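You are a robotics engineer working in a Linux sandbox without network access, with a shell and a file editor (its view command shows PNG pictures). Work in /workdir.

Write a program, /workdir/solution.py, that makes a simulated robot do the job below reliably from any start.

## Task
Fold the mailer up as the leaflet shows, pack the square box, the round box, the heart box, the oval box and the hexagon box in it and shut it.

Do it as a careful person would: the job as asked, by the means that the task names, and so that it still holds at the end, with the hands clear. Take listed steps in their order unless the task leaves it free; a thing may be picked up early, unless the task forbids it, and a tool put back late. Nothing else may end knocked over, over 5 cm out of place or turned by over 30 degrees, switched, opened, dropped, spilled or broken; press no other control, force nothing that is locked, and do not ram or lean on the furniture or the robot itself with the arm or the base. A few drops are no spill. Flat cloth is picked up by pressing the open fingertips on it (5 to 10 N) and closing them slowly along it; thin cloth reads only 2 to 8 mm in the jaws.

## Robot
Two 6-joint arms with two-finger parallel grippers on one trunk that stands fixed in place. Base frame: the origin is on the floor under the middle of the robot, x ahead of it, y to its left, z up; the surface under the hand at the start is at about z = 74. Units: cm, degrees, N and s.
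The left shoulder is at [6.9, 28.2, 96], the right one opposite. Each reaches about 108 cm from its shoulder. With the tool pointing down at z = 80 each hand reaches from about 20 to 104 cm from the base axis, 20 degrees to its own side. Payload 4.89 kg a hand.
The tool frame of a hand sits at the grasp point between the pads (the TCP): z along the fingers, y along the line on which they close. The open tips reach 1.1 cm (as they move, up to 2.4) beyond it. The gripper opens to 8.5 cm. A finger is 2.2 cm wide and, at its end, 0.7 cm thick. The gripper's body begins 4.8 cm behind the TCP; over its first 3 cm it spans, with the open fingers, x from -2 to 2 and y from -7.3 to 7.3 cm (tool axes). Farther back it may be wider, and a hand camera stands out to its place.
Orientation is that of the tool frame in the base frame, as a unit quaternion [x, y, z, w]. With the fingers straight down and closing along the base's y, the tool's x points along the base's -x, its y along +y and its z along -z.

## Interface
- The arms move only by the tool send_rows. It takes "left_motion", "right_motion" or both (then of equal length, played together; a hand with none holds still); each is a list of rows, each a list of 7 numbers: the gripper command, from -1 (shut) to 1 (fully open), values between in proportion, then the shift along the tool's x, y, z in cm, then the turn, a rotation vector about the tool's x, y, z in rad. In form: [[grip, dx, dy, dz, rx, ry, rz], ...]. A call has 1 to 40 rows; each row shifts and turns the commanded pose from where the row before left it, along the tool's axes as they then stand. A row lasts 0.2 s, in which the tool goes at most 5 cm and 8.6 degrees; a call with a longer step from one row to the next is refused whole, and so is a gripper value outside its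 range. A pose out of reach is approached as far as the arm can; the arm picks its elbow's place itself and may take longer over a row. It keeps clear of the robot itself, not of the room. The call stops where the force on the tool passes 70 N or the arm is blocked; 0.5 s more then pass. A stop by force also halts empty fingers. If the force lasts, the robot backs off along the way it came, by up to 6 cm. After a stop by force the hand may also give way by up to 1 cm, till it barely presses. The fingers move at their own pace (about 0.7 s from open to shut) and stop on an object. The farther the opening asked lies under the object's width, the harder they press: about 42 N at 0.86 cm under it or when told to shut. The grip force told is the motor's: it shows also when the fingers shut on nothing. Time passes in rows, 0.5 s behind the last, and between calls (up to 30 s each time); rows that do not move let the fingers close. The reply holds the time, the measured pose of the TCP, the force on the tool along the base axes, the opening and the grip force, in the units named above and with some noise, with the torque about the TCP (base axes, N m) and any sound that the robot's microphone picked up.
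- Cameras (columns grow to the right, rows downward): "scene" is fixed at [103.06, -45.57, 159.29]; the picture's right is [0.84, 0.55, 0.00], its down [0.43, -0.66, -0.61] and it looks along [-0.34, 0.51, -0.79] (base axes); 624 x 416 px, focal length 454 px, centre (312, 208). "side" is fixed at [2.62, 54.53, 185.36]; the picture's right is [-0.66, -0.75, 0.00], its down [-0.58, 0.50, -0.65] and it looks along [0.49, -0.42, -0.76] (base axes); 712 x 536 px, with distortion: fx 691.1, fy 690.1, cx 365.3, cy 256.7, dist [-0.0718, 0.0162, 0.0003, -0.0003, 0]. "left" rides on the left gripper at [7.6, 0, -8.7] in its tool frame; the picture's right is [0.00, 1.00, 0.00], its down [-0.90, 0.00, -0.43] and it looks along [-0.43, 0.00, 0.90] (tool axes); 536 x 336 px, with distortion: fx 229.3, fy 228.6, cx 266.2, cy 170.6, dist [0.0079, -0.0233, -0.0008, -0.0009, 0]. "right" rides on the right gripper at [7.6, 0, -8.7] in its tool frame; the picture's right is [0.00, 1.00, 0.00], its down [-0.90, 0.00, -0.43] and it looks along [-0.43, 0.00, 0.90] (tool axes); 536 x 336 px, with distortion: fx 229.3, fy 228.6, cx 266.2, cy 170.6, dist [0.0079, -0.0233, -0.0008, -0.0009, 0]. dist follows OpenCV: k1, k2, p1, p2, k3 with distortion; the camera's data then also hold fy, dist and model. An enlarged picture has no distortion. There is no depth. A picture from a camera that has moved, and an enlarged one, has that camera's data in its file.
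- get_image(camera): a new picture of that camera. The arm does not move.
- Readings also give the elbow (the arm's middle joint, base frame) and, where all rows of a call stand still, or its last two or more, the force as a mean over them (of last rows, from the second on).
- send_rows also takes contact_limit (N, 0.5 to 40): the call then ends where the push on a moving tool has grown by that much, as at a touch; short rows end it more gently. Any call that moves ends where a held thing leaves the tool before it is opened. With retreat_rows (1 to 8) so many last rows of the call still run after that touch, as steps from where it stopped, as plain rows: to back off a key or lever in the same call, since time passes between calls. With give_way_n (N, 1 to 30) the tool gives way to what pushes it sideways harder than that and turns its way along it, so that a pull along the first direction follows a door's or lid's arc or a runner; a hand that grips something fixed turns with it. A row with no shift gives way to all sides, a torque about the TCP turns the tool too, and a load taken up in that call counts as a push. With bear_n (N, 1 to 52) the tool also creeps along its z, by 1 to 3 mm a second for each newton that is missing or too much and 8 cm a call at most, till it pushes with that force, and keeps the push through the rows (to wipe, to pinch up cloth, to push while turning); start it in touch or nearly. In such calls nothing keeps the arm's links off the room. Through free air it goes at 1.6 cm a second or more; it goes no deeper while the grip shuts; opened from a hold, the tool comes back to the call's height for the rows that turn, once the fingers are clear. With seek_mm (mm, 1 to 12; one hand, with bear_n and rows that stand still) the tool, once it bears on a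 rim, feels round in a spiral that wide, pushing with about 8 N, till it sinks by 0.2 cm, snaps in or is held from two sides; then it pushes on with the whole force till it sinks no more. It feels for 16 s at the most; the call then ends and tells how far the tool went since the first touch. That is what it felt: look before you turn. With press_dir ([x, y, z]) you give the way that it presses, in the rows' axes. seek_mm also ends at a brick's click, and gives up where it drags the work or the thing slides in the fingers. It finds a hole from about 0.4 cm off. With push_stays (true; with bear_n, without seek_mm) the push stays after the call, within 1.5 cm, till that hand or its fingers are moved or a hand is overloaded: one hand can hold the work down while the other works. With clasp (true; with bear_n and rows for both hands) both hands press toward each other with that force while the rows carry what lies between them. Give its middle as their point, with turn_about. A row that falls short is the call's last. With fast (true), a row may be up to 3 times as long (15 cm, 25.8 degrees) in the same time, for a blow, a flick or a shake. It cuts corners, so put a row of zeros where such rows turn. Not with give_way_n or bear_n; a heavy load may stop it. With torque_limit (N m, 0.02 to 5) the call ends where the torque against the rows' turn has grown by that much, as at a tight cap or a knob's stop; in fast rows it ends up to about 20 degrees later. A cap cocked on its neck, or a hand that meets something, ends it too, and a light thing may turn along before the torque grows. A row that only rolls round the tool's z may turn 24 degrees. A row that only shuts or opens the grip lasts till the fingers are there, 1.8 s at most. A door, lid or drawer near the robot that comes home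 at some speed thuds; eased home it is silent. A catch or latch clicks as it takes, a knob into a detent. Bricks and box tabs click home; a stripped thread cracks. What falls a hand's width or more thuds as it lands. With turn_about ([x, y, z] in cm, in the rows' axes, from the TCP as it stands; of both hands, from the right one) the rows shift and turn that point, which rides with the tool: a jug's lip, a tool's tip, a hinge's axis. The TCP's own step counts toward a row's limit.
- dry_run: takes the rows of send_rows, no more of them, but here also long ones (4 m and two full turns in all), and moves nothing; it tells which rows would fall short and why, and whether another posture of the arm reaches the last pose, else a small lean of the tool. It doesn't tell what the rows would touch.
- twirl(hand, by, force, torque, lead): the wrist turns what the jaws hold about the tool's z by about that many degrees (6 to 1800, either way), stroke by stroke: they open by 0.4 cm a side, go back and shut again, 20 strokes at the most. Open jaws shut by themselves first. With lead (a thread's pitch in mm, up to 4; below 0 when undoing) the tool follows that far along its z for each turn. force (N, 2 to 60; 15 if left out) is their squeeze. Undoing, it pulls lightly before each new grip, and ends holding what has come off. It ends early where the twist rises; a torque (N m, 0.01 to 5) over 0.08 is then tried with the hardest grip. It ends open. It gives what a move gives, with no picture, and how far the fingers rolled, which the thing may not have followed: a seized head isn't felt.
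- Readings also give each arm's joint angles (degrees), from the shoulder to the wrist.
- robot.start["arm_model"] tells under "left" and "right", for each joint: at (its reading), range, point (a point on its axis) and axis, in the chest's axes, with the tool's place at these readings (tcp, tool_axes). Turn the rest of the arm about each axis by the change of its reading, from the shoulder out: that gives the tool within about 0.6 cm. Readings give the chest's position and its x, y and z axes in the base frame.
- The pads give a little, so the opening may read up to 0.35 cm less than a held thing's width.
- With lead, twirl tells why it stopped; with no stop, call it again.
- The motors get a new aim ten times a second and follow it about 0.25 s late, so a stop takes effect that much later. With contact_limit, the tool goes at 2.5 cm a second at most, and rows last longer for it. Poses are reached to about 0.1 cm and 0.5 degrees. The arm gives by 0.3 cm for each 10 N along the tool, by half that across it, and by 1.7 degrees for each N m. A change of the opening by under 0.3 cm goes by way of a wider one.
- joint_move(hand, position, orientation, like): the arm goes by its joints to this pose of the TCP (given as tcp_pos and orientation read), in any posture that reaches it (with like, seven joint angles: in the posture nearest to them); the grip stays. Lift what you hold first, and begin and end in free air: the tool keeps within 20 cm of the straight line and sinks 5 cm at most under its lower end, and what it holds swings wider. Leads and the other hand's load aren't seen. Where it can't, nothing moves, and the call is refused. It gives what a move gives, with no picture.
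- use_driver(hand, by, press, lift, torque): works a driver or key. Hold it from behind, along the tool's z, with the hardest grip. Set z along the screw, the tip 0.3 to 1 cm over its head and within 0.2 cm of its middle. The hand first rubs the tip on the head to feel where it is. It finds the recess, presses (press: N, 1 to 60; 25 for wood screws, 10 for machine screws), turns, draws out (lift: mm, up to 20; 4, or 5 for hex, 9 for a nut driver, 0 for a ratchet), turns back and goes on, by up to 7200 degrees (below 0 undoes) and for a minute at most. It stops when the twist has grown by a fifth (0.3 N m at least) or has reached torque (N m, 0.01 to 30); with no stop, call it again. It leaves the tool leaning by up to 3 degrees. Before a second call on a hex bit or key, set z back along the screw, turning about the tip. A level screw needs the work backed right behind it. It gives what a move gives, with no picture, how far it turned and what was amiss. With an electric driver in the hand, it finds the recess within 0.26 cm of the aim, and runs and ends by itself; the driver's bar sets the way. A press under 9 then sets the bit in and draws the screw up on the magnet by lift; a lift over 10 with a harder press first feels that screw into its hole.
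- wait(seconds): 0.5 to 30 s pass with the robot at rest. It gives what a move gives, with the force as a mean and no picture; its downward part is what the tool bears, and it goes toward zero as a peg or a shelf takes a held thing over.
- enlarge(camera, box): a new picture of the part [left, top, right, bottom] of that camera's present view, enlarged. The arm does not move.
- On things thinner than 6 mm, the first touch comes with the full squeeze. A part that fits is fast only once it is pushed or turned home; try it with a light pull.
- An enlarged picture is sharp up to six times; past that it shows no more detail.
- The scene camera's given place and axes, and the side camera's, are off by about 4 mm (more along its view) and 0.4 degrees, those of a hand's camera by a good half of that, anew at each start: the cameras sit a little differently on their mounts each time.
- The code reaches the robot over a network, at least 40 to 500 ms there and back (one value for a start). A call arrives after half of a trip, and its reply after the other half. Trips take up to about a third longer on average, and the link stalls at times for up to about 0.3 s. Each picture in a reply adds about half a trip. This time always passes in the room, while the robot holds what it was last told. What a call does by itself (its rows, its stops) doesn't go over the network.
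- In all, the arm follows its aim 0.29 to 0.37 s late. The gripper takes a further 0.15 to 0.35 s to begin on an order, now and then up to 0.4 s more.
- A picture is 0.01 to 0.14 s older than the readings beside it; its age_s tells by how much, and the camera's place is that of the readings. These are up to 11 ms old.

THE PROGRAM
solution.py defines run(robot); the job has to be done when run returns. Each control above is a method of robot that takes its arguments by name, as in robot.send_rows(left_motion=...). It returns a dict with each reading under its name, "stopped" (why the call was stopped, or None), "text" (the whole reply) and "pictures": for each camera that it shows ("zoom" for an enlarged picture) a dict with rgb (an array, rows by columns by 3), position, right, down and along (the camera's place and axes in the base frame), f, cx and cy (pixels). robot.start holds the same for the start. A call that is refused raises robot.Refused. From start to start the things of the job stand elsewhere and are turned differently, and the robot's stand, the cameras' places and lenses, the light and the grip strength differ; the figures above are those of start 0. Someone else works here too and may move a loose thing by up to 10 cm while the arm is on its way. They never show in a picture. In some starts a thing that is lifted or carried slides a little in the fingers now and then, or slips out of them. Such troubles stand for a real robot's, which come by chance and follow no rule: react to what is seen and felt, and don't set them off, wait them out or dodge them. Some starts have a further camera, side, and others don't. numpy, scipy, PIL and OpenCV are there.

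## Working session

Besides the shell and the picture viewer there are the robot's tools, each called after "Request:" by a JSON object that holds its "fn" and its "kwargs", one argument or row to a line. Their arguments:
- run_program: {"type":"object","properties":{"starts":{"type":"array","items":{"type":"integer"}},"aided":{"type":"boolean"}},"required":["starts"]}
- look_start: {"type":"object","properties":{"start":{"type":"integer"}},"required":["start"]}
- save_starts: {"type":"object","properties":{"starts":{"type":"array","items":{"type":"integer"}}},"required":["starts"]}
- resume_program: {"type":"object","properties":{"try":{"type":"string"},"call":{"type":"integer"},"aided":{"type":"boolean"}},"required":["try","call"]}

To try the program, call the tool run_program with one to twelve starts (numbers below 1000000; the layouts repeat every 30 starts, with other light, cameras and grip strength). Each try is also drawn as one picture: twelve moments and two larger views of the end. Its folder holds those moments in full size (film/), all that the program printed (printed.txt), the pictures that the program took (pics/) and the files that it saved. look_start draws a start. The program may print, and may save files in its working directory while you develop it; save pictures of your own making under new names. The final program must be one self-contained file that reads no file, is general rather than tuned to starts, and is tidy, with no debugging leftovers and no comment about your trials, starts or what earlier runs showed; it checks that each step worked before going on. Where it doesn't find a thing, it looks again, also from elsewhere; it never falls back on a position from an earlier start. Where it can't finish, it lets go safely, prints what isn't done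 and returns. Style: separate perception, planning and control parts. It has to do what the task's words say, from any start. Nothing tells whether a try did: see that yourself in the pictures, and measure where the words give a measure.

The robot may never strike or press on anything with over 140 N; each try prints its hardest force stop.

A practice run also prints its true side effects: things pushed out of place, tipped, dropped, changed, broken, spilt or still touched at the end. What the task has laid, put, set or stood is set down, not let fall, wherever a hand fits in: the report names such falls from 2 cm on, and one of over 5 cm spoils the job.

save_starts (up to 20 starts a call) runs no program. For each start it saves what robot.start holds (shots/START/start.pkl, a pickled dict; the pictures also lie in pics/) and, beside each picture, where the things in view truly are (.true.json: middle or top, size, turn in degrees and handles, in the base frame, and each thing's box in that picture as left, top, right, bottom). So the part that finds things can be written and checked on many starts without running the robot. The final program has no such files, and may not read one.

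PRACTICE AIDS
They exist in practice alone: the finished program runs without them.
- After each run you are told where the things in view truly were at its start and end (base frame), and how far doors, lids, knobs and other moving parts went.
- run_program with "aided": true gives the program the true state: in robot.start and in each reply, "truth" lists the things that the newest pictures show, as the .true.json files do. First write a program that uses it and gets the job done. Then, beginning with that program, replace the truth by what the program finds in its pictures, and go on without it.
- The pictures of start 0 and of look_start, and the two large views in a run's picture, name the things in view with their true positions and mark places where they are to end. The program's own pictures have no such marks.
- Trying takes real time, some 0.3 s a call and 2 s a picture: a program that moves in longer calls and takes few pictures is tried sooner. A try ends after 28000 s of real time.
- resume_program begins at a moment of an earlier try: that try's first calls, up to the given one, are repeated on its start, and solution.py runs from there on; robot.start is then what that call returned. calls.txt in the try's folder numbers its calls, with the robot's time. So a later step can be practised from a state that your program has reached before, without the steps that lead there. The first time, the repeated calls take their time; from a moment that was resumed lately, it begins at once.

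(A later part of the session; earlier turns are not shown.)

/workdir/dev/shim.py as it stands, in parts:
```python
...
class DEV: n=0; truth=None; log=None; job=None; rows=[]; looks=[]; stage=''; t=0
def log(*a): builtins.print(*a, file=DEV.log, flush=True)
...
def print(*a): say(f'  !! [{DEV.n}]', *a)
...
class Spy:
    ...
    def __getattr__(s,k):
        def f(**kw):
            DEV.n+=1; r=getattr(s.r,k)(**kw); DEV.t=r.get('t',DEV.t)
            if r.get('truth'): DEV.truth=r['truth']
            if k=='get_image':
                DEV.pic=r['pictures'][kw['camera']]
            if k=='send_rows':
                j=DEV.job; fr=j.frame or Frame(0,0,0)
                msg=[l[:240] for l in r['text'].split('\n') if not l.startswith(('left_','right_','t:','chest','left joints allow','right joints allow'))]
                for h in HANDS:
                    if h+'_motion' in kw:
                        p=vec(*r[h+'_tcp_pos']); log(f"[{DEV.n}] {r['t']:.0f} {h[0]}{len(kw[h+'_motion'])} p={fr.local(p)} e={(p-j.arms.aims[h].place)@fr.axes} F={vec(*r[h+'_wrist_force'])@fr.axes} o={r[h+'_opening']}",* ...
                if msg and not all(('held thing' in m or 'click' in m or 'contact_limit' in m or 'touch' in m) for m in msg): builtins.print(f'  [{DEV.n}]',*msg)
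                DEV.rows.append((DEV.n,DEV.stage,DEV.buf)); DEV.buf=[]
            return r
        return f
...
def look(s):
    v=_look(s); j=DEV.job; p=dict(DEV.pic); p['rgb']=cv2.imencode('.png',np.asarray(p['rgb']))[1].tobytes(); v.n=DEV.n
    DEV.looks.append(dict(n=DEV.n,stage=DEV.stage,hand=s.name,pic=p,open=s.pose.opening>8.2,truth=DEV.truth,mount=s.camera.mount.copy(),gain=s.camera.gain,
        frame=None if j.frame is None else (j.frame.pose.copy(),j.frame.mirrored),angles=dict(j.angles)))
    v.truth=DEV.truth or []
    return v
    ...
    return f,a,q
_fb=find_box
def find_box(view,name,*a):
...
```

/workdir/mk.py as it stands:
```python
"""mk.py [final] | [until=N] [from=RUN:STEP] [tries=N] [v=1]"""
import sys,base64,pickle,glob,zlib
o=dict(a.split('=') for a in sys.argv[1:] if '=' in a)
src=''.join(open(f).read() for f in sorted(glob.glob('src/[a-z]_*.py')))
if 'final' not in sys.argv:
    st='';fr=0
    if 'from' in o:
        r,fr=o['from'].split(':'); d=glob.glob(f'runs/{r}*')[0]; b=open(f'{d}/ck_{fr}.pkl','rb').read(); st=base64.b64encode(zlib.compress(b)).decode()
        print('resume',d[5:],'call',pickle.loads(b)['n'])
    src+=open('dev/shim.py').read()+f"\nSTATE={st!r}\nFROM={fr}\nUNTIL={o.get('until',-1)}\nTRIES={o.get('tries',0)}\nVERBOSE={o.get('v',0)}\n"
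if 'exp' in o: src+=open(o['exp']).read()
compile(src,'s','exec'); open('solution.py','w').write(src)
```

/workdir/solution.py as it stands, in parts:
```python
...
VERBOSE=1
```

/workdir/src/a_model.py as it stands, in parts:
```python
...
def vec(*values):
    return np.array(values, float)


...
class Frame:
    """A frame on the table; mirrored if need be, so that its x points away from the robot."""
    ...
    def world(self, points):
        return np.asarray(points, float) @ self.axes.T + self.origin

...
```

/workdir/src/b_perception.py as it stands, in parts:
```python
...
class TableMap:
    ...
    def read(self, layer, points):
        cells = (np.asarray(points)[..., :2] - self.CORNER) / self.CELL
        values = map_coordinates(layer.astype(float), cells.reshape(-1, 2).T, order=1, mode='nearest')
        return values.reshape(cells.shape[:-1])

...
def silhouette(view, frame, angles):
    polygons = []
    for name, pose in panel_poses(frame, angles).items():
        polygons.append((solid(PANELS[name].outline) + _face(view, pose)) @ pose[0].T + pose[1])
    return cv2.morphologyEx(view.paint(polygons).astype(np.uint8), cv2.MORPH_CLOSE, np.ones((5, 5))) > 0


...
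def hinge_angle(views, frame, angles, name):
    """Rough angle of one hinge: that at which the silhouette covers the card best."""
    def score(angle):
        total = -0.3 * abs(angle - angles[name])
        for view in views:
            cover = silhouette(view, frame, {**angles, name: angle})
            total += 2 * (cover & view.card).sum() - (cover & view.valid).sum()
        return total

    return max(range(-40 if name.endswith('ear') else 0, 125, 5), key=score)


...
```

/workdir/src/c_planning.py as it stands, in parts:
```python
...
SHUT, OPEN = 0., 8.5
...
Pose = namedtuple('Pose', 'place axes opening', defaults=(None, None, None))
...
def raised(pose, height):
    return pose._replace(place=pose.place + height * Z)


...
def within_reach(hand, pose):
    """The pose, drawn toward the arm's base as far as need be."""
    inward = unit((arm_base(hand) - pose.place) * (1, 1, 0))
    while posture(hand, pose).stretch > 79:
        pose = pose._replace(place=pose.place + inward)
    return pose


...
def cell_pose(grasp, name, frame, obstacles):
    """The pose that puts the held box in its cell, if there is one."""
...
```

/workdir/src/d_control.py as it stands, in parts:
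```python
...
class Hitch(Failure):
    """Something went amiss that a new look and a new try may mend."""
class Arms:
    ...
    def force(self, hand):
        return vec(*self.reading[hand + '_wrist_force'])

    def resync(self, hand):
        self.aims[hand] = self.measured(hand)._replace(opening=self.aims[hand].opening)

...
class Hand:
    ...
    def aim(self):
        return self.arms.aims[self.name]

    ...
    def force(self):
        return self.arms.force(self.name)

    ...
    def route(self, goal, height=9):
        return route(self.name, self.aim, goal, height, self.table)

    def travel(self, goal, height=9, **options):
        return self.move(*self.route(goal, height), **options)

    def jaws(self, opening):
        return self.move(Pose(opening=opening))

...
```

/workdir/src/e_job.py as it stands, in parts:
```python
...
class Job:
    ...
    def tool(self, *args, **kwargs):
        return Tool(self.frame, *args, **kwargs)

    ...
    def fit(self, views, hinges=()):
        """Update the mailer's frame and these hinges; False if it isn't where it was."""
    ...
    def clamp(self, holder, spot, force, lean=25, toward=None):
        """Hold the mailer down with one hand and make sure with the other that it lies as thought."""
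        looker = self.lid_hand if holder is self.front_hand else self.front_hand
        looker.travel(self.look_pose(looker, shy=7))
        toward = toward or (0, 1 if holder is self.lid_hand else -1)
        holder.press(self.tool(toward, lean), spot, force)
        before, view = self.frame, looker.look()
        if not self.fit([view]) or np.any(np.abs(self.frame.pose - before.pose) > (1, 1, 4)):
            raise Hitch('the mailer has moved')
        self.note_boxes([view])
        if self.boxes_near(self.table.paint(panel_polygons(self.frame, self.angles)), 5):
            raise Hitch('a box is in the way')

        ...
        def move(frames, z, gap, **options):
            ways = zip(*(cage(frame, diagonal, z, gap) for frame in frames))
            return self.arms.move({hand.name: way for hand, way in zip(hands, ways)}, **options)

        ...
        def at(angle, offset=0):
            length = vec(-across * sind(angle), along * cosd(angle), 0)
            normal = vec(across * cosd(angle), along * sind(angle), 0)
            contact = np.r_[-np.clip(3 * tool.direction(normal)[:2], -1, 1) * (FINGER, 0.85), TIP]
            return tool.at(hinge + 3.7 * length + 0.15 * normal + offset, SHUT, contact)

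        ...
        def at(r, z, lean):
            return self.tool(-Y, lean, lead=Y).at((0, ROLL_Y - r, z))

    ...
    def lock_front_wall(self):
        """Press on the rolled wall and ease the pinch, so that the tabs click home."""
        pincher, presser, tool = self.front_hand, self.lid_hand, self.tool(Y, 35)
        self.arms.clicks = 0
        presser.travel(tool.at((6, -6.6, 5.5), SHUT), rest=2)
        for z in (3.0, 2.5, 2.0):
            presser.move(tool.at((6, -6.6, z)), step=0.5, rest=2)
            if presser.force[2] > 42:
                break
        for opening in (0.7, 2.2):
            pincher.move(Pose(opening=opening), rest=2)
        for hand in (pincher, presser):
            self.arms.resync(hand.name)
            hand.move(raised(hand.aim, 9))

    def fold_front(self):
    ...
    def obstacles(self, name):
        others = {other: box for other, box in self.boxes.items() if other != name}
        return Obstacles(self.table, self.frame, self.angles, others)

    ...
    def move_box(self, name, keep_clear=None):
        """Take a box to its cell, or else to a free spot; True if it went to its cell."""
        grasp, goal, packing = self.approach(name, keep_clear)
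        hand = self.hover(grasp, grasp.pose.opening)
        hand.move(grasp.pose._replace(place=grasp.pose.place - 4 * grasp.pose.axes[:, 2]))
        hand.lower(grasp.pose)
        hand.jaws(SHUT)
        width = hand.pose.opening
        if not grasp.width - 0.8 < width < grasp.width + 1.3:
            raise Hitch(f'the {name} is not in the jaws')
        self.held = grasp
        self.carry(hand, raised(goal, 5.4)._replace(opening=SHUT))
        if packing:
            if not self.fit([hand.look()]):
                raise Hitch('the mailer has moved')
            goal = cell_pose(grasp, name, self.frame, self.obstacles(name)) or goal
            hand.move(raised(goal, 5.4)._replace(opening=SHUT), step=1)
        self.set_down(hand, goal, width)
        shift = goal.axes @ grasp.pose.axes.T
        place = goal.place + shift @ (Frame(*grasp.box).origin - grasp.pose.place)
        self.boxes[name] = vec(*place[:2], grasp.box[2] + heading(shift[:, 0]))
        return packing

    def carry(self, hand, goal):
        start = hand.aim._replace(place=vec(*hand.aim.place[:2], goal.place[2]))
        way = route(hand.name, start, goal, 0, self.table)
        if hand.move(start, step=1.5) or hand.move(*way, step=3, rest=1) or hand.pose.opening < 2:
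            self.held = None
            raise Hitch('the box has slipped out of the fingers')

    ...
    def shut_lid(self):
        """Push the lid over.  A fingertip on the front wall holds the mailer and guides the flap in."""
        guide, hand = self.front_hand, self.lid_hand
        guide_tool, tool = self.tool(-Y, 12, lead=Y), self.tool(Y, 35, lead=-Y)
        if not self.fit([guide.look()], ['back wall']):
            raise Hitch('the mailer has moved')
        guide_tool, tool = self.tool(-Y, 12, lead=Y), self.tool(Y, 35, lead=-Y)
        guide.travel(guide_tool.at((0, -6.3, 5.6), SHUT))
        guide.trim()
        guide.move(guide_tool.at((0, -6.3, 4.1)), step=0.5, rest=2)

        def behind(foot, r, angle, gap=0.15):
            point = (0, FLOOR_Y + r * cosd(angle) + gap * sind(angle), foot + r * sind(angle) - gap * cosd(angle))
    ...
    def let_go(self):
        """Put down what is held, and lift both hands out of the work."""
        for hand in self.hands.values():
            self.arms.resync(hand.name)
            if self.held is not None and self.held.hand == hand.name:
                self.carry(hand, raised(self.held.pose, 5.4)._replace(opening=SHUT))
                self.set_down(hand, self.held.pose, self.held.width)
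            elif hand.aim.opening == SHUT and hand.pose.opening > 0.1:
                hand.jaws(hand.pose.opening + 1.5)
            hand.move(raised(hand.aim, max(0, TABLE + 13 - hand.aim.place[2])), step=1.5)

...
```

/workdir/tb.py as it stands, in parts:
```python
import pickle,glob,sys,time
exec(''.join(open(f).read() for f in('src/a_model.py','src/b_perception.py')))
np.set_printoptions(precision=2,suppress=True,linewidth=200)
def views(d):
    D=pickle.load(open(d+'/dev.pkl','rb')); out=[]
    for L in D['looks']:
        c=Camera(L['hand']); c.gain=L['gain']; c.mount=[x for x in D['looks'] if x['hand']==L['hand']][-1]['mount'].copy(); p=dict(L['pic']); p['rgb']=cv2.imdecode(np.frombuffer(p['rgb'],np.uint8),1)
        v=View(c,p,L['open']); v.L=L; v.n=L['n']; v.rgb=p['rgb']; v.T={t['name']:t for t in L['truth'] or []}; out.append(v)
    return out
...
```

```bash
cd /workdir; sed -n 182,246p runs/047_start0/log.txt | cut -c1-200; sed -n 180,203p runs/047_start3/log.txt | cut -c1-200
```

```text
==== 4 fold the front wall over (call 140)
[141] 343 r4 p=[ -0.18 -12.08  21.44] e=[-0.18 -0.08  0.05] F=[ 0.4 -0.  -0.2] o=8.53
[142] 346 l10 p=[ 0.1  -7.96  8.57] e=[ 0.1  -0.13 -0.02] F=[0.3 0.2 1. ] o=0.01
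[143] 349 l10 p=[-0.02 -7.84  3.77] e=[-0.02 -0.01 -0.12] F=[-0.6 -0.3 -0.1] o=0.01
[144] 351 l5 p=[-0.   -7.81  2.83] e=[-0.    0.02  0.74] F=[-5.3   2.41 16.9 ] o=0.01
[145] 352 l3 p=[-0.01 -7.79  2.8 ] e=[ 0.09 -0.01  1.41] F=[-6.9   0.51 29.6 ] o=0.01
[146] 353 l3 p=[-0.02 -7.78  2.8 ] e=[ 0.22 -0.01  1.73] F=[-4.1  -0.39 35.1 ] o=0.01
[147] 355 l3 p=[-0.03 -7.78  2.8 ] e=[ 0.29 -0.    1.87] F=[-2.4  0.4 36.7] o=0.01
   FIT [148] q=0.85 [68.58 -8.65  0.07] d=[ 0.04 -0.03 -0.  ] {} | fw=0 iw=0 lbe=81 lfe=80 ls=85 rbe=81 rfe=79 rs=84 wt=0 dM=[0.02 0.05] -0.1
   BOX 148 square box 0.92 [ 95.16 -18.79  88.86] [ 0.06 -0.09] 88 0
   BOX 148 heart box 0.48 [ 64.87 -33.03 223.3 ] [0.17 0.37] 317 0
   BOX 148 hexagon box 0.44 [ 76.11 -32.85  29.51] [0.01 0.65] 16 0
[149] 359 r7 p=[  0.07 -17.89   7.19] e=[ 0.07 -0.13 -0.16] F=[-0.3  0.5  0.5] o=0.01
[150] 362 r8 p=[ -0.05 -17.99   3.3 ] e=[-0.05 -0.23 -0.05] F=[-0.  -0.1 -1.3] o=0.01
[151] 364 r5 p=[  0.03 -17.97   2.39] e=[ 0.03 -0.21  0.24] F=[-1.8  0.6  9. ] o=0.01
[152] 365 r5 p=[  0.17 -17.13   2.42] e=[ 0.17 -0.37  0.27] F=[-0.31 -5.7   9.2 ] o=0.01
[153] 367 r3 p=[  0.11 -16.91   2.42] e=[ 0.11 -0.52  0.12] F=[ -0.61 -10.     5.7 ] o=0.01
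[154] 368 r3 p=[  0.11 -16.89   2.42] e=[ 0.11 -0.71  0.06] F=[  1.58 -14.9    3.4 ] o=0.01
[155] 371 r9 p=[  0.12 -15.43   5.65] e=[ 0.12 -0.71  0.3 ] F=[ -2.62 -15.2   12.3 ] o=0.01
[156] 372 r4 p=[  0.1  -17.64   2.45] e=[ 0.1  -0.08 -0.1 ] F=[ 0.3 -0.   1.3] o=0.01
[157] 378 r22 p=[ -0.01 -14.5    4.25] e=[-0.01 -0.22 -0.35] F=[-0.01 -5.1  -4.4 ] o=0.01
[158] 380 r9 p=[  0.09 -17.89  11.14] e=[ 0.09 -0.21 -0.25] F=[0.6 0.8 0.3] o=0.01
[159] 382 l8 p=[0.11 3.58 8.47] e=[ 0.11  0.06 -0.16] F=[-0.5  0.   0.2] o=0.01
[160] 385 l10 p=[-0.02  3.5   3.83] e=[-0.02 -0.02 -0.1 ] F=[-0.1  0.1  0.2] o=0.01
[161] 387 l5 p=[0.02 3.61 2.89] e=[0.02 0.09 0.56] F=[-3.5  1.4 12.2] o=0.01
[162] 388 l3 p=[0.01 3.62 2.86] e=[0.08 0.08 1.07] F=[-5.9   0.61 25.4 ] o=0.01
[163] 390 l3 p=[0.   3.62 2.86] e=[0.19 0.06 1.21] F=[-0.6 -0.4 25.8] o=0.01
[164] 393 r15 p=[-11.83  -1.64   5.08] e=[ 0.27 -0.09 -0.16] F=[ 1.2 -0.2 -0.7] o=0.01
[165] 396 r8 p=[-10.27  -1.78   4.97] e=[-0.17 -0.24 -0.27] F=[-9.7  -0.19  3.2 ] o=0.01
[166] 397 r1 p=[-12.    -1.79   5.  ] e=[ 0.1  -0.24 -0.24] F=[0.4 0.9 0.4] o=0.01
[167] 400 r12 p=[12.17 -1.85  5.15] e=[ 0.07 -0.3  -0.09] F=[-1.2  0.3  0.1] o=0.01
[168] 402 r8 p=[10.24 -1.85  5.07] e=[ 0.14 -0.3  -0.17] F=[ 4.7   0.09 -0.9 ] o=0.01
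[169] 403 r1 p=[12.14 -1.81  5.03] e=[ 0.04 -0.26 -0.21] F=[-0.1 -0.2 -0.1] o=0.01
[170] 407 r16 p=[  0.1  -18.02   3.14] e=[ 0.1  -0.32 -0.25] F=[ 0.   0.4 -0.1] o=0.01
[171] 410 r11 p=[  0.   -15.08   5.37] e=[ 0.   -0.27 -0.29] F=[ 0.1 -1.6 -1. ] o=0.01
[172] 414 r13 p=[ 0.07 -9.56  8.67] e=[ 0.07 -0.28 -0.03] F=[ 0.2 -1.5  0.6] o=0.01
[173] 419 r24 p=[ 0.06 -6.1   7.62] e=[ 0.06 -0.19  0.1 ] F=[ 0.7 -0.6  4. ] o=0.01
[174] 423 r12 p=[ -0.11 -18.29  12.15] e=[-0.11 -0.14 -0.28] F=[-0.3 -0.1 -0.2] o=0.01
[175] 427 r16 p=[ -4.81 -14.74   6.77] e=[-0.31 -0.22 -0.21] F=[ 0.3  0.1 -0.8] o=3.2
[176] 430 r9 p=[ -4.55 -10.79   6.74] e=[-0.05 -0.27 -0.24] F=[ 1.  -1.4  2.4] o=3.2
[177] 432 r7 p=[-4.54 -8.23  6.34] e=[-0.04 -0.21 -0.14] F=[ 0.5 -1.1  3.3] o=3.2
[178] 434 r6 p=[-4.57 -7.3   6.12] e=[-0.07 -0.12 -0.1 ] F=[ 2.2 -0.1  6.5] o=3.21
[179] 436 r6 p=[-4.48 -6.62  5.79] e=[ 0.02 -0.21  0.12] F=[-1.3 -1.2  8.8] o=3.21
[180] 438 r6 p=[-4.54 -5.83  4.47] e=[-0.04 -0.08 -0.16] F=[-0.6  1.1  4.5] o=3.19
[181] 439 r1 p=[-4.54 -5.97  4.37] e=[-0.04  0.13 -0.26] F=[0.41 4.6  1.5 ] o=3.27
[182] 440 r1 p=[-4.56 -5.99  4.33] e=[-0.06  0.11 -0.3 ] F=[-1.9  3.9  2.3] o=2.53
[183] 442 r5 p=[-4.95 -6.12  3.46] e=[-0.03 -0.02 -0.09] F=[-0.8  2.1  1.7] o=2.49
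[184] 443 r1 p=[-4.92 -6.24  3.44] e=[ 0.    0.31 -0.04] F=[ 1.31 12.    3.2 ] o=2.6
[185] 444 r1 p=[-4.94 -6.74  3.65] e=[-0.02 -0.19  0.17] F=[-1.9 -1.9  8.9] o=0.95
[186] 446 r3 p=[-4.94 -6.76  3.64] e=[-0.02  0.12  0.16] F=[-1.49  6.    8.2 ] o=0.91
[187] 448 l10 p=[ 5.86 -5.95  7.86] e=[-0.14  0.18 -0.23] F=[-0.7  0.6  0.6] o=0.01
[188] 450 l7 p=[ 6.13 -5.94  6.84] e=[0.13 0.19 1.25] F=[-5.49  5.31 25.8 ] o=0.01
[189] 452 l3 p=[ 6.19 -5.82  6.72] e=[0.19 0.31 1.63] F=[-4.99  7.31 32.2 ] o=0.01
[190] 453 l3 p=[ 6.21 -5.83  6.63] e=[0.21 0.3  2.04] F=[-6.69  9.71 40.  ] o=0.01
[191] 455 r3 p=[-4.81 -7.06  3.55] e=[ 0.11 -0.18  0.07] F=[-1.8 -2.3  0.1] o=0.96 heard: click, click
[192] 458 r3 p=[-4.7  -7.11  3.58] e=[ 0.22 -0.23  0.1 ] F=[-0.4 -0.6 -0.2] o=2.22
[193] 459 r3 p=[-5.13 -7.22 12.27] e=[-0.43 -0.11 -0.31] F=[-0.2  0.1 -0.2] o=2.22
[194] 461 l3 p=[ 6.06 -6.06 13.28] e=[-0.01  0.   -0.03] F=[-0.3 -0.1 -0.4] o=0.01
[195] 465 l15 p=[ 0.13 20.91 21.23] e=[ 0.13 -0.09 -0.16] F=[0.1 0.1 0. ] o=8.52
[195] 465 r15 p=[-0.29 -4.96 21.1 ] e=[-0.29  0.04 -0.29] F=[ 0.1 -0.3  0.1] o=8.46
   FIT [196, 197] q=0.74 [ 69.97 -10.15 -11.88] d=[  1.39  -1.5  -11.95] {} | fw=89 iw=85 l=0 lfe=90 llw=0 ls=90 rfe=90 rs=90 wt=94 dM=[0.03 0.15] -0.1
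   BOX 196 square box 0.93 [ 95.12 -18.8   -0.87] [ 0.02 -0.1 ] 88 0
4 fold the front wall over: call 197 t=465 fw=89 iw=85 l=0 lfe=90 llw=0 ls=90 rfe=90 rs=90 wt=94 dM=[0.03 0.15] -0.1
==== 5 fold the wings and the flap (call 197)
[198] 468 l4 p=[ 0.09 24.43 21.34] e=[ 0.09 -0.07 -0.05] F=[ 0.41 -0.02 -0.8 ] o=8.52
[147] 392 r8 p=[10.19 -1.9   5.03] e=[ 0.09 -0.35 -0.21] F=[3.11 0.78 0.2 ] o=0.0
[148] 393 r1 p=[12.07 -1.94  5.1 ] e=[-0.03 -0.4  -0.14] F=[-0.6 -0.2  0. ] o=0.0
[149] 397 r16 p=[ -0.01 -17.96   3.13] e=[-0.01 -0.26 -0.26] F=[ 0.1 -0.   0.3] o=0.0
[150] 400 r11 p=[ -0.   -15.12   5.44] e=[-0.   -0.32 -0.22] F=[-0.02 -2.1  -1.9 ] o=0.0
[151] 404 r13 p=[-0.01 -9.57  8.61] e=[-0.01 -0.3  -0.09] F=[ 0.19 -1.4   2.7 ] o=0.0
[152] 409 r24 p=[ 0.02 -6.12  7.72] e=[ 0.02 -0.21  0.2 ] F=[-0.01 -0.7   7.3 ] o=0.0
[153] 413 r12 p=[ -0.12 -18.41  12.07] e=[-0.12 -0.26 -0.36] F=[ 0.4  0.3 -0.6] o=0.0
[154] 417 r16 p=[ -4.5  -14.7    6.79] e=[-0.   -0.18 -0.19] F=[-0.9  -0.39 -0.6 ] o=3.21
[155] 420 r9 p=[ -4.46 -10.88   6.81] e=[ 0.04 -0.36 -0.17] F=[-0.91 -1.49  1.7 ] o=3.21
[156] 422 r7 p=[-4.47 -8.44  6.4 ] e=[ 0.03 -0.42 -0.08] F=[ 0.69 -1.01  2.3 ] o=3.21
[157] 424 r6 p=[-4.47 -7.51  6.27] e=[ 0.03 -0.33  0.05] F=[-0.32 -2.5   6.1 ] o=3.23
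[158] 426 r6 p=[-4.44 -6.75  5.89] e=[ 0.06 -0.34  0.22] F=[-0.71 -1.29  8.3 ] o=3.28
[159] 429 r6 p=[-4.43 -5.76  4.96] e=[ 0.07 -0.01  0.33] F=[-0.16  6.   10.6 ] o=3.51
[160] 430 r1 p=[-4.43 -5.74  4.97] e=[0.07 0.36 0.34] F=[-0.9   0.11  5.4 ] o=3.49 stopped in row 1 (right hand): the held thing left the tool; the commanded pose is now the measured one
[161] 432 r1 p=[-4.42 -5.83  4.97] e=[ 0.01 -0.09  0.  ] F=[-0.41 -1.9   4.9 ] o=2.55
[162] 434 r6 p=[-4.68 -5.93  4.21] e=[0.24 0.17 0.66] F=[-0.19  1.1  -1.9 ] o=2.58 stopped in row 4 (right hand): the held thing left the tool; the commanded pose is now the measured one
[163] 435 r1 p=[-4.83 -6.51  3.72] e=[0.09 0.04 0.24] F=[0.71 1.89 3.5 ] o=2.5
[164] 438 r1 p=[-4.86 -6.68  3.65] e=[ 0.06 -0.13  0.17] F=[ 0.88 -2.61  2.7 ] o=1.07
[165] 439 r3 p=[-4.85 -6.85  3.57] e=[0.07 0.03 0.09] F=[-0.6  0.4  1.1] o=0.94
[166] 442 l10 p=[ 5.87 -6.18  7.84] e=[-0.13 -0.05 -0.25] F=[-0.4  0.2  0.5] o=0.0
[167] 445 l7 p=[ 6.   -6.03  7.08] e=[0.   0.1  1.49] F=[-5.66  5.54 26.  ] o=0.0
[168] 446 l3 p=[ 6.11 -5.9   6.91] e=[0.11 0.23 1.82] F=[-6.96  4.95 33.1 ] o=0.0
[169] 448 l3 p=[ 6.18 -5.84  6.84] e=[0.18 0.29 2.25] F=[-9.24  8.47 38.8 ] o=0.0
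[170] 450 r3 p=[-4.74 -6.93  3.56] e=[ 0.18 -0.05  0.08] F=[ 0.98 -3.31  0.9 ] o=0.98 heard: click, click
```

```bash
cd /workdir; grep -n "def s_" dev/e7.py; sed -n '/def s_lock/,/^def s_[a-k]/p' dev/e7.py | head -40; sed -n '/def s_unflap/,/^def /p' dev/e7.py; cat runs/047_start0/calls.txt | sed -n 190,196p | cut -c1-300; ls runs/047_start0 runs/047_start0/film
```

```text
1:def s_drag(A):
8:def s_sides(A):
14:def s_ears(A):
21:def s_front(A):
49:def s_over(A):
62:def s_click(A):
74:def s_wings(A):
82:def s_flap(A):
89:def s_back(A):
107:def s_unflap(A):
117:def s_close(A):
def s_unflap(A):
    L,F=A.LID,A.FRONT; S=[(None,)]*2
    A.mv(F,[A.at((0,-14,16),A.ori((0,-1),(0,-1),20),g=-1)],say=0); A.locate(L); A.watch=['flap']
    A.hold(F,(0,14),-1,deg=20,force=30)
    R=A.ori((0,1),(0,1),0); q=lambda y,z:A.at((0,y,z),R,V(HW,0,TIP),-1)
    A.mv(L,[q(22.8,9),q(22.8,1.8)],say=0)
    A.mv(L,[q(24.58+2.2*cosd(a),.3+2.2*sind(a)) for a in(110,90,80,70)]+S*8,step=.5)
    A.mv(L,[q(24,2.2),q(23.5,9)]+S,step=1.5)
    A.mv(F,[A.up(F),A.at((0,-14,16),A.ori((0,-1),(0,-1),20),g=-1)],say=0)
    A.mv(L,[A.at((0,22,22),A.ori((0,1),(0,1),10),g=1)],say=0); A.pic(L); A.angles()
def s_close(A):
190 453.2 s send_rows
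191 455.4 s send_rows
192 458.1 s send_rows
193 459.4 s send_rows
194 460.8 s send_rows
195 464.6 s send_rows
196 464.7 s get_image
runs/047_start0:
calls.txt
ck_0.pkl
ck_1.pkl
ck_2.pkl
ck_3.pkl
ck_4.pkl
ck_5.pkl
ck_6.pkl
dev.pkl
film
film.png
log.txt
pics
printed.txt
solution.py

runs/047_start0/film:
00_0s.png
01_30s.png
02_59s.png
03_84s.png
04_116s.png
05_147s.png
06_199s.png
07_249s.png
08_319s.png
09_402s.png
10_505s.png
11_606s.png
```

```bash
cd /workdir; sed -n 49,73p dev/e7.py; sed -n 82,106p dev/e7.py; sed -n 117,146p dev/e7.py; cat dev/kin.py
```

```text
def s_over(A):
    h=A.FRONT
    def O(y,z,t,w):
        R=A.ori((-1,0),(0,-1),t); sg=np.sign((A.M.T@R)[1,1])
        return A.at((PX,y,z),R,V(0,-sg*w/2,tipz(w)),w/4.25-1)
    S=[(None,)]*2
    A.mv(h,[O(-16,9,45,3.2),O(-14,4.2,45,3.2)]+S)
    for y,z,t,w in((-10,4.2,45,3.2),(-7.5,3.7,45,3.2),(-7.4,3.4,30,3.2),(-7.35,3,15,3.2),(-7.35,2.3,0,3.2)):
        A.mv(h,[O(y,z,t,w)]+S,step=.6,turn=4)
    A.mv(h,[O(-7.7,2.3,0,3.2)],say=0);A.mv(h,[(None,None,2.5/4.25-1)])
    A.mv(h,[O(-7.35,1.2,0,2.5)]+S,step=.4)
    A.mv(h,[O(-7.35,1.1,0,1.6)[:2]],say=0); A.mv(h,[(None,None,-1)]); print(A.last[h+'_gripper_force'])
    A.mv(h,[O(-7.35,1.1,0,.95)[:2]+(-1,)]+S)
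def s_click(A):
    h,L=A.FRONT,A.LID;S=[(None,)]*2; A.strict=False
    R=A.ori((0,1),(0,1),25); q=lambda z:A.at((6,-6.6,z),R,A.low(R))
    A.mv(L,[A.up(L,9),q(9)]+S)
    A.mv(L,[q(5.5)]+S)
    for z in(3.0,2.5,2.0):
        A.mv(L,[q(z)]+S,step=.5)
        if A.F(L)[2]>42: break
    A.mv(h,[(None,None,.7/4.25-1)]+S)
    A.mv(h,[(None,None,2.2/4.25-1)]+S)
    A.mv(h,[A.up(h,12)]);A.mv(L,[A.up(L,12)])
    A.zoom('scene',A.W(0,-7,3),12); A.angles()
def s_flap(A):
    L,F=A.LID,A.FRONT
    A.lift(L,(0,24.58),(0,1),3.3,A.ori((0,1),(0,1),2),pre=16,top=48)
    A.fold(L,(0,24.58),(0,1),3.3,A.ori((0,1),(0,1),3),138,hold=4)
    A.mv(F,[A.up(F),A.at((0,-14,16),A.ori((0,-1),(0,-1),20),g=-1)],say=0)
    A.mv(L,[A.at((0,22,22),A.ori((0,1),(0,1),10),g=1)],say=0); A.pic(L); A.angles()
    A.zoom('scene',A.W(0,8,3),22)
def s_back(A):
    L,F=A.LID,A.FRONT; S=[(None,)]*2
    A.mv(F,[A.at((0,-14,16),A.ori((0,-1),(0,-1),20),g=-1)],say=0); A.locate(L); A.watch=['left lid wing','flap','back wall','lid']
    A.hold(F,(2.5,3.5),-1,deg=30,force=40,lx=.6)
    def O(t,o=-5): return A.M@rot(X,-t)@rot(Y,-o)@A.M.T@A.ori((0,-1))
    pt=V(0,0,TIP-1.0); e=lambda y,z,t,g=None:A.at((-8.5,y,z),O(t),pt,g)
    A.mv(L,[A.at((-8.5,20,16),A.ori((-1,0)),g=2.5/4.25-1),e(18,10,43),e(14.9,2.4,43)],say=0)
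    A.mv(L,[(None,None,-1)])
    def P(b,slope):
        q=V(7.15,.15)+4.12*V(cosd(b),sind(b))+3.63*V(cosd(slope),sind(slope))+2.25*V(-sind(slope),cosd(slope))
        return e(*q,43-slope)
    for b in(30,60,80,96): A.mv(L,[P(b-d,(b-d)*.62) for d in(14,7,0)]+S,step=.7)
    A.mv(L,[(None,)]*35)
    A.mv(L,[P(b,58) for b in(80,65,50)]+S,step=1)
    A.strict=False; A.mv(L,[(None,None,2.5/4.25-1)]); A.still(L,3); A.sync(L)
    A.mv(F,[A.up(F),A.at((4,-16,16),A.ori((0,-1),(0,-1),20),g=-1)],say=0)
    A.mv(L,[(A.p[L]+A.M@V(0,-2.5,4),),(A.p[L]+A.M@V(-6,0,14),)])
    A.zoom('scene',A.W(0,8,5),18); A.angles()
def s_close(A):
    L,F=A.LID,A.FRONT; S=[(None,)]*2; A.locate(F); A.watch=['wing','flap','back wall','lid','back ear','inner']
    A.still(L,3,say=0); A.sync(L)
    RF=A.ori((0,-1),(0,-1),12); f=lambda y,z:A.at((0,y,z),RF,V(-HW,0,TIP),-1)
    A.mv(F,[f(-6.3,12),f(-6.3,5.4)],say=0); A.mv(F,[f(-6.3,4.1)]+S,step=.5)
    def O(y,z,t):
        R=A.ori((0,1),(0,1),t+10)
        return A.at((0,y,z),R,V(-HW,0,TIP),-1)
    r=9.5
    P=lambda a,t=25,r=r:O(7.15+(4.12+r)*cosd(a)+.15*sind(a),.15+(4.12+r)*sind(a)-.15*cosd(a),t)
    Q=lambda a,t,d=.15:O(7.15+r*cosd(a)+d*sind(a),4.27+r*sind(a)-d*cosd(a),t)
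    A.mv(L,[A.at((-14,18,26),A.ori((-1,0)),g=-1),O(27,22,25),P(25,25,13)]+S,say=0)
    A.mv(L,[P(36,25,12.5),P(50,25,11.5),P(65),P(78),P(90)]+[Q(a,25) for a in range(98,151,8)]+S,step=1)
    for a in(156,161,165,169): A.mv(L,[Q(a,25)]+S,step=.7)
    A.zoom('scene',A.W(0,-3,5),12)
    A.mv(F,[f(-6.3,4.9),f(-7.5,5),f(-14,10)],step=1.5)
    for a in(173,177,180): A.mv(L,[Q(a,25)]+S,step=.7)
    A.mv(L,[Q(180,25,-.2)]+S,step=.7)
    A.zoom('scene',A.W(0,0,3),14); A.angles()
    A.mv(L,[(None,)]*20)
    A.mv(L,[Q(175,25)]+S,step=.5)
    A.mv(L,[Q(165,25)]+S,step=.5)
    A.mv(L,[O(12,22,25)]+S,step=1)
    A.zoom('scene',A.W(0,0,3),14); A.angles()
    A.mv(L,[(None,)]*40,say=0)
    A.zoom('scene',A.W(0,0,3),14); A.angles()
def run(robot):
    A=Job(robot); A.setup()
    stages(A,[('drag',s_drag),('sides',s_sides),('ears',s_ears),('front',s_front),('over',s_over),('click',s_click),('wings',s_wings),('flap',s_flap),('back',s_back),('close',s_close)])
LOUD=['close']
import numpy as np,pickle
from scipy.spatial.transform import Rotation as Rot
MODEL=pickle.load(open('/workdir/shots/5/start.pkl','rb'))['arm_model']; CH=np.array([0,0,96.])
def fk(h,q):
    m=MODEL[h]; R=np.eye(3); t=CH.copy(); P=[];A=[]
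    for i in range(7):
        p,a=np.array(m['point'][i]),np.array(m['axis'][i]); P.append(R@p+t); A.append(R@a)
        if i!=2:
            Q=Rot.from_rotvec(a*np.radians(q[i]-m['at'][i])).as_matrix(); t=t+R@(p-Q@p); R=R@Q
    return R@m['tcp']+t,R@np.array(m['tool_axes']).T,np.array(P),np.array(A)
def ik(h,p,R,q=None):
    q=np.array(MODEL[h]['at'] if q is None else q,float)
    for it in range(60):
        p0,R0,P,A=fk(h,q); e=np.r_[p-p0,Rot.from_matrix(R@R0.T).as_rotvec()*30]
        if np.linalg.norm(e)<.02: break
        J=np.r_[np.cross(A,p0-P).T,A.T*30]; d=J.T@np.linalg.solve(J@J.T+np.eye(6)*1,e); d*=min(1,.3/np.abs(d).max()); q+=np.degrees(d)
        q[3]=max(q[3],2)
    return q,np.linalg.norm(e)
def caps(h,q):
    p,R,P,A=fk(h,q); x,y,z=R.T; u=lambda v:v/np.linalg.norm(v)
    w3=p-24.2*z; a4=u(P[5]-P[4]); a5=u(w3-P[5])
    return dict(fore=(P[3],P[4],4.2),w1=(P[4]-1.5*a4,P[5],4.2),w2=(P[5]-1.5*a5,w3,4.2),w3=(w3-1.5*z,p-10*z,4.2),kn=(p-6.5*z-4.5*y,p-6.5*z+4.5*y,2.1),
      cam=(p-9.7*z+8*x,p-12*z+4*x,2.4),box=(p-9.5*z-4*x,p-12*z-4*x,2.0),fin=(p-5*z,p+1.2*z,1.4))
def seg(a,b,c,d):
    t=np.linspace(0,1,12)[:,None]; P=a+(b-a)*t; s=np.clip((P-c)@(d-c)/((d-c)@(d-c)),0,1)[:,None]; return np.linalg.norm(P-c-s*(d-c),axis=1).min()
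def clear(ql,qr):
    L,R=caps('left',ql),caps('right',qr)
    return min((round(seg(a[0],a[1],b[0],b[1])-a[2]-b[2],1),k,j) for k,a in L.items() for j,b in R.items())
```

View /workdir/runs/047_start0/film.png

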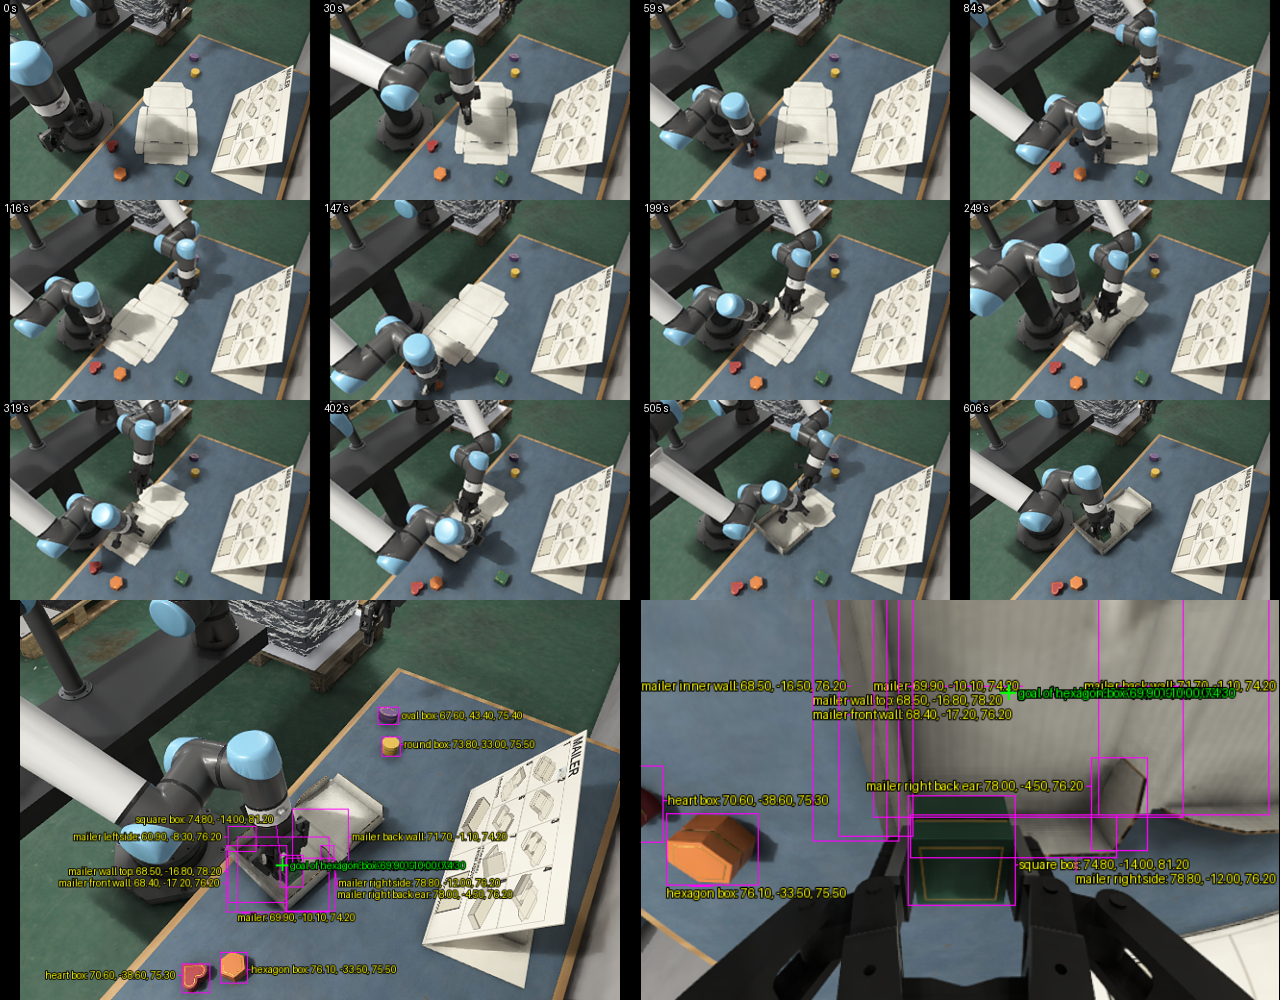

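```bash
cd /workdir; python3 - <<'E'
import re
def sub(f,a,b,n=1):
    s=open(f).read(); assert s.count(a)>=1,(f,a); open(f,'w').write(s.replace(a,b) if n==0 else s.replace(a,b,n))
J='src/e_job.py'; P='src/b_perception.py'; C='src/d_control.py'
sub(J,'''        presser.travel(tool.at((6, -6.6, 5.5), SHUT), rest=2)
        for z in (3.0, 2.5, 2.0):
            presser.move(tool.at((6, -6.6, z)), step=0.5, rest=2)
            if presser.force[2] > 42:
                break
        for opening in (0.7, 2.2):
            pincher.move(Pose(opening=opening), rest=2)
        for hand in (pincher, presser):
            self.arms.resync(hand.name)
            hand.move(raised(hand.aim, 9))
''','''        presser.travel(tool.at((6, -7.05, 5.5), SHUT), rest=2)
        for z in (3.0, 2.5, 2.0):
            presser.move(tool.at((6, -7.05, z)), step=0.5, rest=2)
            if presser.force[2] > 42:
                break
        for opening in (0.7, 1.1, 2.2):
            if self.arms.clicks < 2:
                pincher.move(Pose(opening=opening), rest=2)
        presser.move(tool.at((6, -7.05, 5.5)), tool.at((6, -4, 10)), step=1.5)
        pincher.jaws(2.2)
        pincher.move(raised(pincher.aim, 9))
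''')
sub(P,'''    return max(range(-40 if name.endswith('ear') else 0, 125, 5), key=score)
''','''    # An ear shows only while it sticks out; folded in, it is white on white.
    return max([*range(-40, 0, 5), 80] if name.endswith('ear') else range(0, 125, 5), key=score)


def mismatch(view, frame, angles):
    """The share of the band along the mailer's outline that shows the wrong thing."""
    cover = silhouette(view, frame, angles)
    inside, outside = distance_transform_edt(cover), distance_transform_edt(~cover)
    inner, outer = (view.valid & (12 < depth) & (depth < 30) for depth in (inside, outside))
    return ((inner & view.mat).sum() + (outer & view.card).sum()) / max((inner | outer).sum(), 1)
''')
sub(J,'''        if packing:
            if not self.fit([hand.look()]):
                raise Hitch('the mailer has moved')
            goal = cell_pose(grasp, name, self.frame, self.obstacles(name)) or goal
            hand.move(raised(goal, 5.4)._replace(opening=SHUT), step=1)
''','''        if packing and mismatch(hand.look(), self.frame, self.angles) > 0.08:
            self.carry(hand, within_reach(hand.name, Pose(self.frame.world((0, 0, 17)), goal.axes)))
            goal = self.fit([hand.look()]) and cell_pose(grasp, name, self.frame, self.obstacles(name))
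            if not goal:
                raise Hitch('the mailer has moved')
            self.carry(hand, raised(goal, 5.4))
''')
sub(J,"self.carry(hand, raised(goal, 5.4)._replace(opening=SHUT))","self.carry(hand, raised(goal, 5.4))")
sub(J,"self.carry(hand, raised(self.held.pose, 5.4)._replace(opening=SHUT))","self.carry(hand, raised(self.held.pose, 5.4))")
sub(J,'''        start = hand.aim._replace(place=vec(*hand.aim.place[:2], goal.place[2]))
        way = route(hand.name, start, goal, 0, self.table)
''','''        start = raised(hand.aim, max(0, goal.place[2] - hand.aim.place[2]))
        way = route(hand.name, start, goal._replace(opening=SHUT), 0, self.table)
''')
sub(J,'''        guide_tool, tool = self.tool(-Y, 12, lead=Y), self.tool(Y, 35, lead=-Y)
        if not self.fit''','''        if not self.fit''')
S='dev/shim.py'
sub(S,'''                    if h+'_motion' in kw:
                        p=vec(*r[h+'_tcp_pos']); log(f"[{DEV.n}] {r['t']:.0f} {h[0]}{len(kw[h+'_motion'])} p''','''                    if h+'_motion' in kw or (VERBOSE>1 and np.linalg.norm(r[h+'_wrist_force'])>3) or np.linalg.norm(vec(*r[h+'_tcp_pos'])-DEV.last.get(h,0))>.25:
                        p=DEV.last[h]=vec(*r[h+'_tcp_pos']); log(f"[{DEV.n}] {r['t']:.0f} {h[0]}{len(kw.get(h+'_motion',[]))} p''')
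sub(S,"DEV.buf=[]\n_row","DEV.buf=[]; DEV.last={}\n_row")
sub(S,"'touch' in m)","'touch' in m or 'as was asked' in m)")
sub(S,"_fb=find_box","_mm=mismatch\ndef mismatch(*a):\n    r=_mm(*a); log(f'   MISMATCH {r:.3f}'); return r\n_fb=find_box")
E
python3 mk.py from=047_start0:4 tries=1 v=1; python3 - <<'E'
import sys; sys.path.insert(0,'/workdir')
from tb import *
for d in('runs/047_start0',):
    v=views('/workdir/'+d)[-1]; fr=Frame(*v.L['frame'][0],v.L['frame'][1]); a=v.L['angles']
    for dx in((0,0,0),(1,0,0),(-1,0,0),(0,1,0),(0,-1,0),(2,0,0),(-2,0,0),(0,2,0),(0,-2,0),(0,5,0),(0,-5,0),(-5,0,0)): print(dx,round(mismatch(v,fr.at(fr.pose+dx),a),3))
E
```

```text
resume 047_start0 call 140
(0, 0, 0) 0.0
(1, 0, 0) 0.0
(-1, 0, 0) 0.006
(0, 1, 0) 0.051
(0, -1, 0) 0.136
(2, 0, 0) 0.044
(-2, 0, 0) 0.062
(0, 2, 0) 0.241
(0, -2, 0) 0.264
(0, 5, 0) 0.279
(0, -5, 0) 0.311
(-5, 0, 0) 0.336
```

```bash
cd /workdir; sed -i 's/self.angles) > 0.08:/self.angles) > 0.03:/' src/e_job.py; python3 mk.py from=047_start0:4 tries=1 v=1
```

```text
resume 047_start0 call 140
```

Request:
{"fn": "resume_program", "kwargs": {
  "try": "047_start0",
  "call": 140,
  "aided": true
}}

```text
start 0: the program ran to its end; ended at 593 s after 108 calls; force stops 0; side effects: none; picture: runs/048_start0/film.png
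truly, at the start (base frame, cm): mailer middle [78.9, -3.2, 74.1], turned 31.0 degrees; square box middle [95.1, -18.7, 75.5], turned -179.0 degrees; mailer inside top [78.8, -3.1, 74.3], turned 31.0 degrees; round box middle [73.8, 33.0, 75.5], turned -81.0 degrees; heart box middle [64.2, -23.0, 75.3], turned -85.0 degrees; oval box middle [67.6, 43.4, 75.4], turned 8.0 degrees; hexagon box middle [75.0, -30.2, 75.5], turned 77.0 degrees; mailer lid flap middle [65.6, 19.3, 74.1], turned to 0.0 degrees (shut 90.0, open 0.0); mailer left front ear middle [74.0, -17.0, 74.1], turned to -0.0 degrees (shut 90.0, open 0.0); mailer lid middle [69.8, 12.2, 74.1], turned to -0.0 degrees (shut 90.0, open 0.0); mailer right lid wing middle [78.5, 17.6, 74.1], turned to 0.0 degrees (shut 90.0, open 0.0); mailer left lid wing middle [60.8, 7.2, 74.1], turned to 0.0 degrees (shut 90.0, open 0.0); mailer left side middle [69.2, -8.9, 74.1], turned to 0.0 degrees (shut 90.0, open 0.0); mailer inner wall middle [86.0, -15.3, 74.1], turned to 0.0 degrees (shut 90.0, open 0.0); mailer wall top middle [84.8, -13.2, 74.1], turned to -0.0 degrees (shut 90.0, open 0.0); mailer front wall middle [83.6, -11.2, 74.1], turned to -0.0 degrees (shut 90.0, open 0.0)
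truly, at the end (base frame, cm): mailer middle [68.8, -9.0, 74.2], turned 1.0 degrees; square box middle [101.0, -24.0, 75.5], turned -174.0 degrees; mailer inside top [68.8, -8.9, 74.3], turned 1.0 degrees; round box middle [73.8, 33.0, 75.5], turned -81.0 degrees; heart box middle [64.6, -33.3, 75.3], turned -94.0 degrees; oval box middle [67.6, 43.4, 75.4], turned 8.0 degrees; hexagon box middle [76.0, -33.5, 75.5], turned 74.0 degrees; mailer right front ear middle [75.5, -15.8, 76.2], turned to 89.5 degrees (shut 90.0, open 0.0); mailer right side middle [78.0, -8.9, 76.2], turned to 89.0 degrees (shut 90.0, open 0.0); mailer right back ear middle [75.6, -1.8, 76.2], turned to 82.4 degrees (shut 90.0, open 0.0); mailer front wall middle [68.9, -16.2, 76.2], turned to 89.3 degrees (shut 90.0, open 0.0); mailer wall top middle [68.9, -15.9, 78.3], turned to 88.3 degrees (shut 90.0, open 0.0); mailer inner wall middle [68.9, -15.5, 76.3], turned to 90.7 degrees (shut 90.0, open 0.0); mailer back wall middle [68.7, 0.2, 74.2], turned to -0.0 degrees (shut 90.0, open 0.0); mailer left front ear middle [62.3, -16.0, 76.2], turned to 89.5 degrees (shut 90.0, open 0.0); mailer right lid wing middle [77.1, 9.2, 75.7], turned to 99.9 degrees (shut 90.0, open 0.0)
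truly, parts that move: mailer lid flap turns from 90 (shut) to 0 (open) degrees: 0 at the start, -0.1 to 135.4 on the way, 78.6 at the end; mailer left front ear turns from 90 (shut) to 0 (open) degrees: -0 at the start, -54.6 to 140.9 on the way, 89.5 at the end; mailer lid turns from 90 (shut) to 0 (open) degrees: -0 at the start, -0.1 to 0.3 on the way, 0 at the end; mailer right lid wing turns from 90 (shut) to 0 (open) degrees: 0 at the start, 0 to 167.2 on the way, 99.9 at the end; mailer left lid wing turns from 90 (shut) to 0 (open) degrees: 0 at the start, -0.1 to 169.1 on the way, 101.1 at the end; mailer left side turns from 90 (shut) to 0 (open) degrees: 0 at the start, -0.4 to 153.1 on the way, 89 at the end; mailer inner wall turns from 90 (shut) to 0 (open) degrees: 0 at the start, -0.2 to 110 on the way, 90.7 at the end; mailer wall top turns from 90 (shut) to 0 (open) degrees: -0 at the start, -0.1 to 91.3 on the way, 88.3 at the end
4 fold the front wall over: call 197 t=460 fw=89 iw=91 l=0 lf=0 lfe=90 ls=89 rfe=90 rs=89 wt=88 dM=[-0.06  0.09] -0.4
5 fold the wings and the flap: call 241 t=574 fw=89 iw=91 l=0 lf=79 lfe=90 llw=101 rfe=90 rlw=100 wt=88 dM=[-0.1   0.17] 0.9
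  !! [248] the square box is not in the jaws; trying again
FAILED in pack the square box call 248 Failure(Hitch('the square box is not in the jaws'))
cpu 4 t 592.6
```

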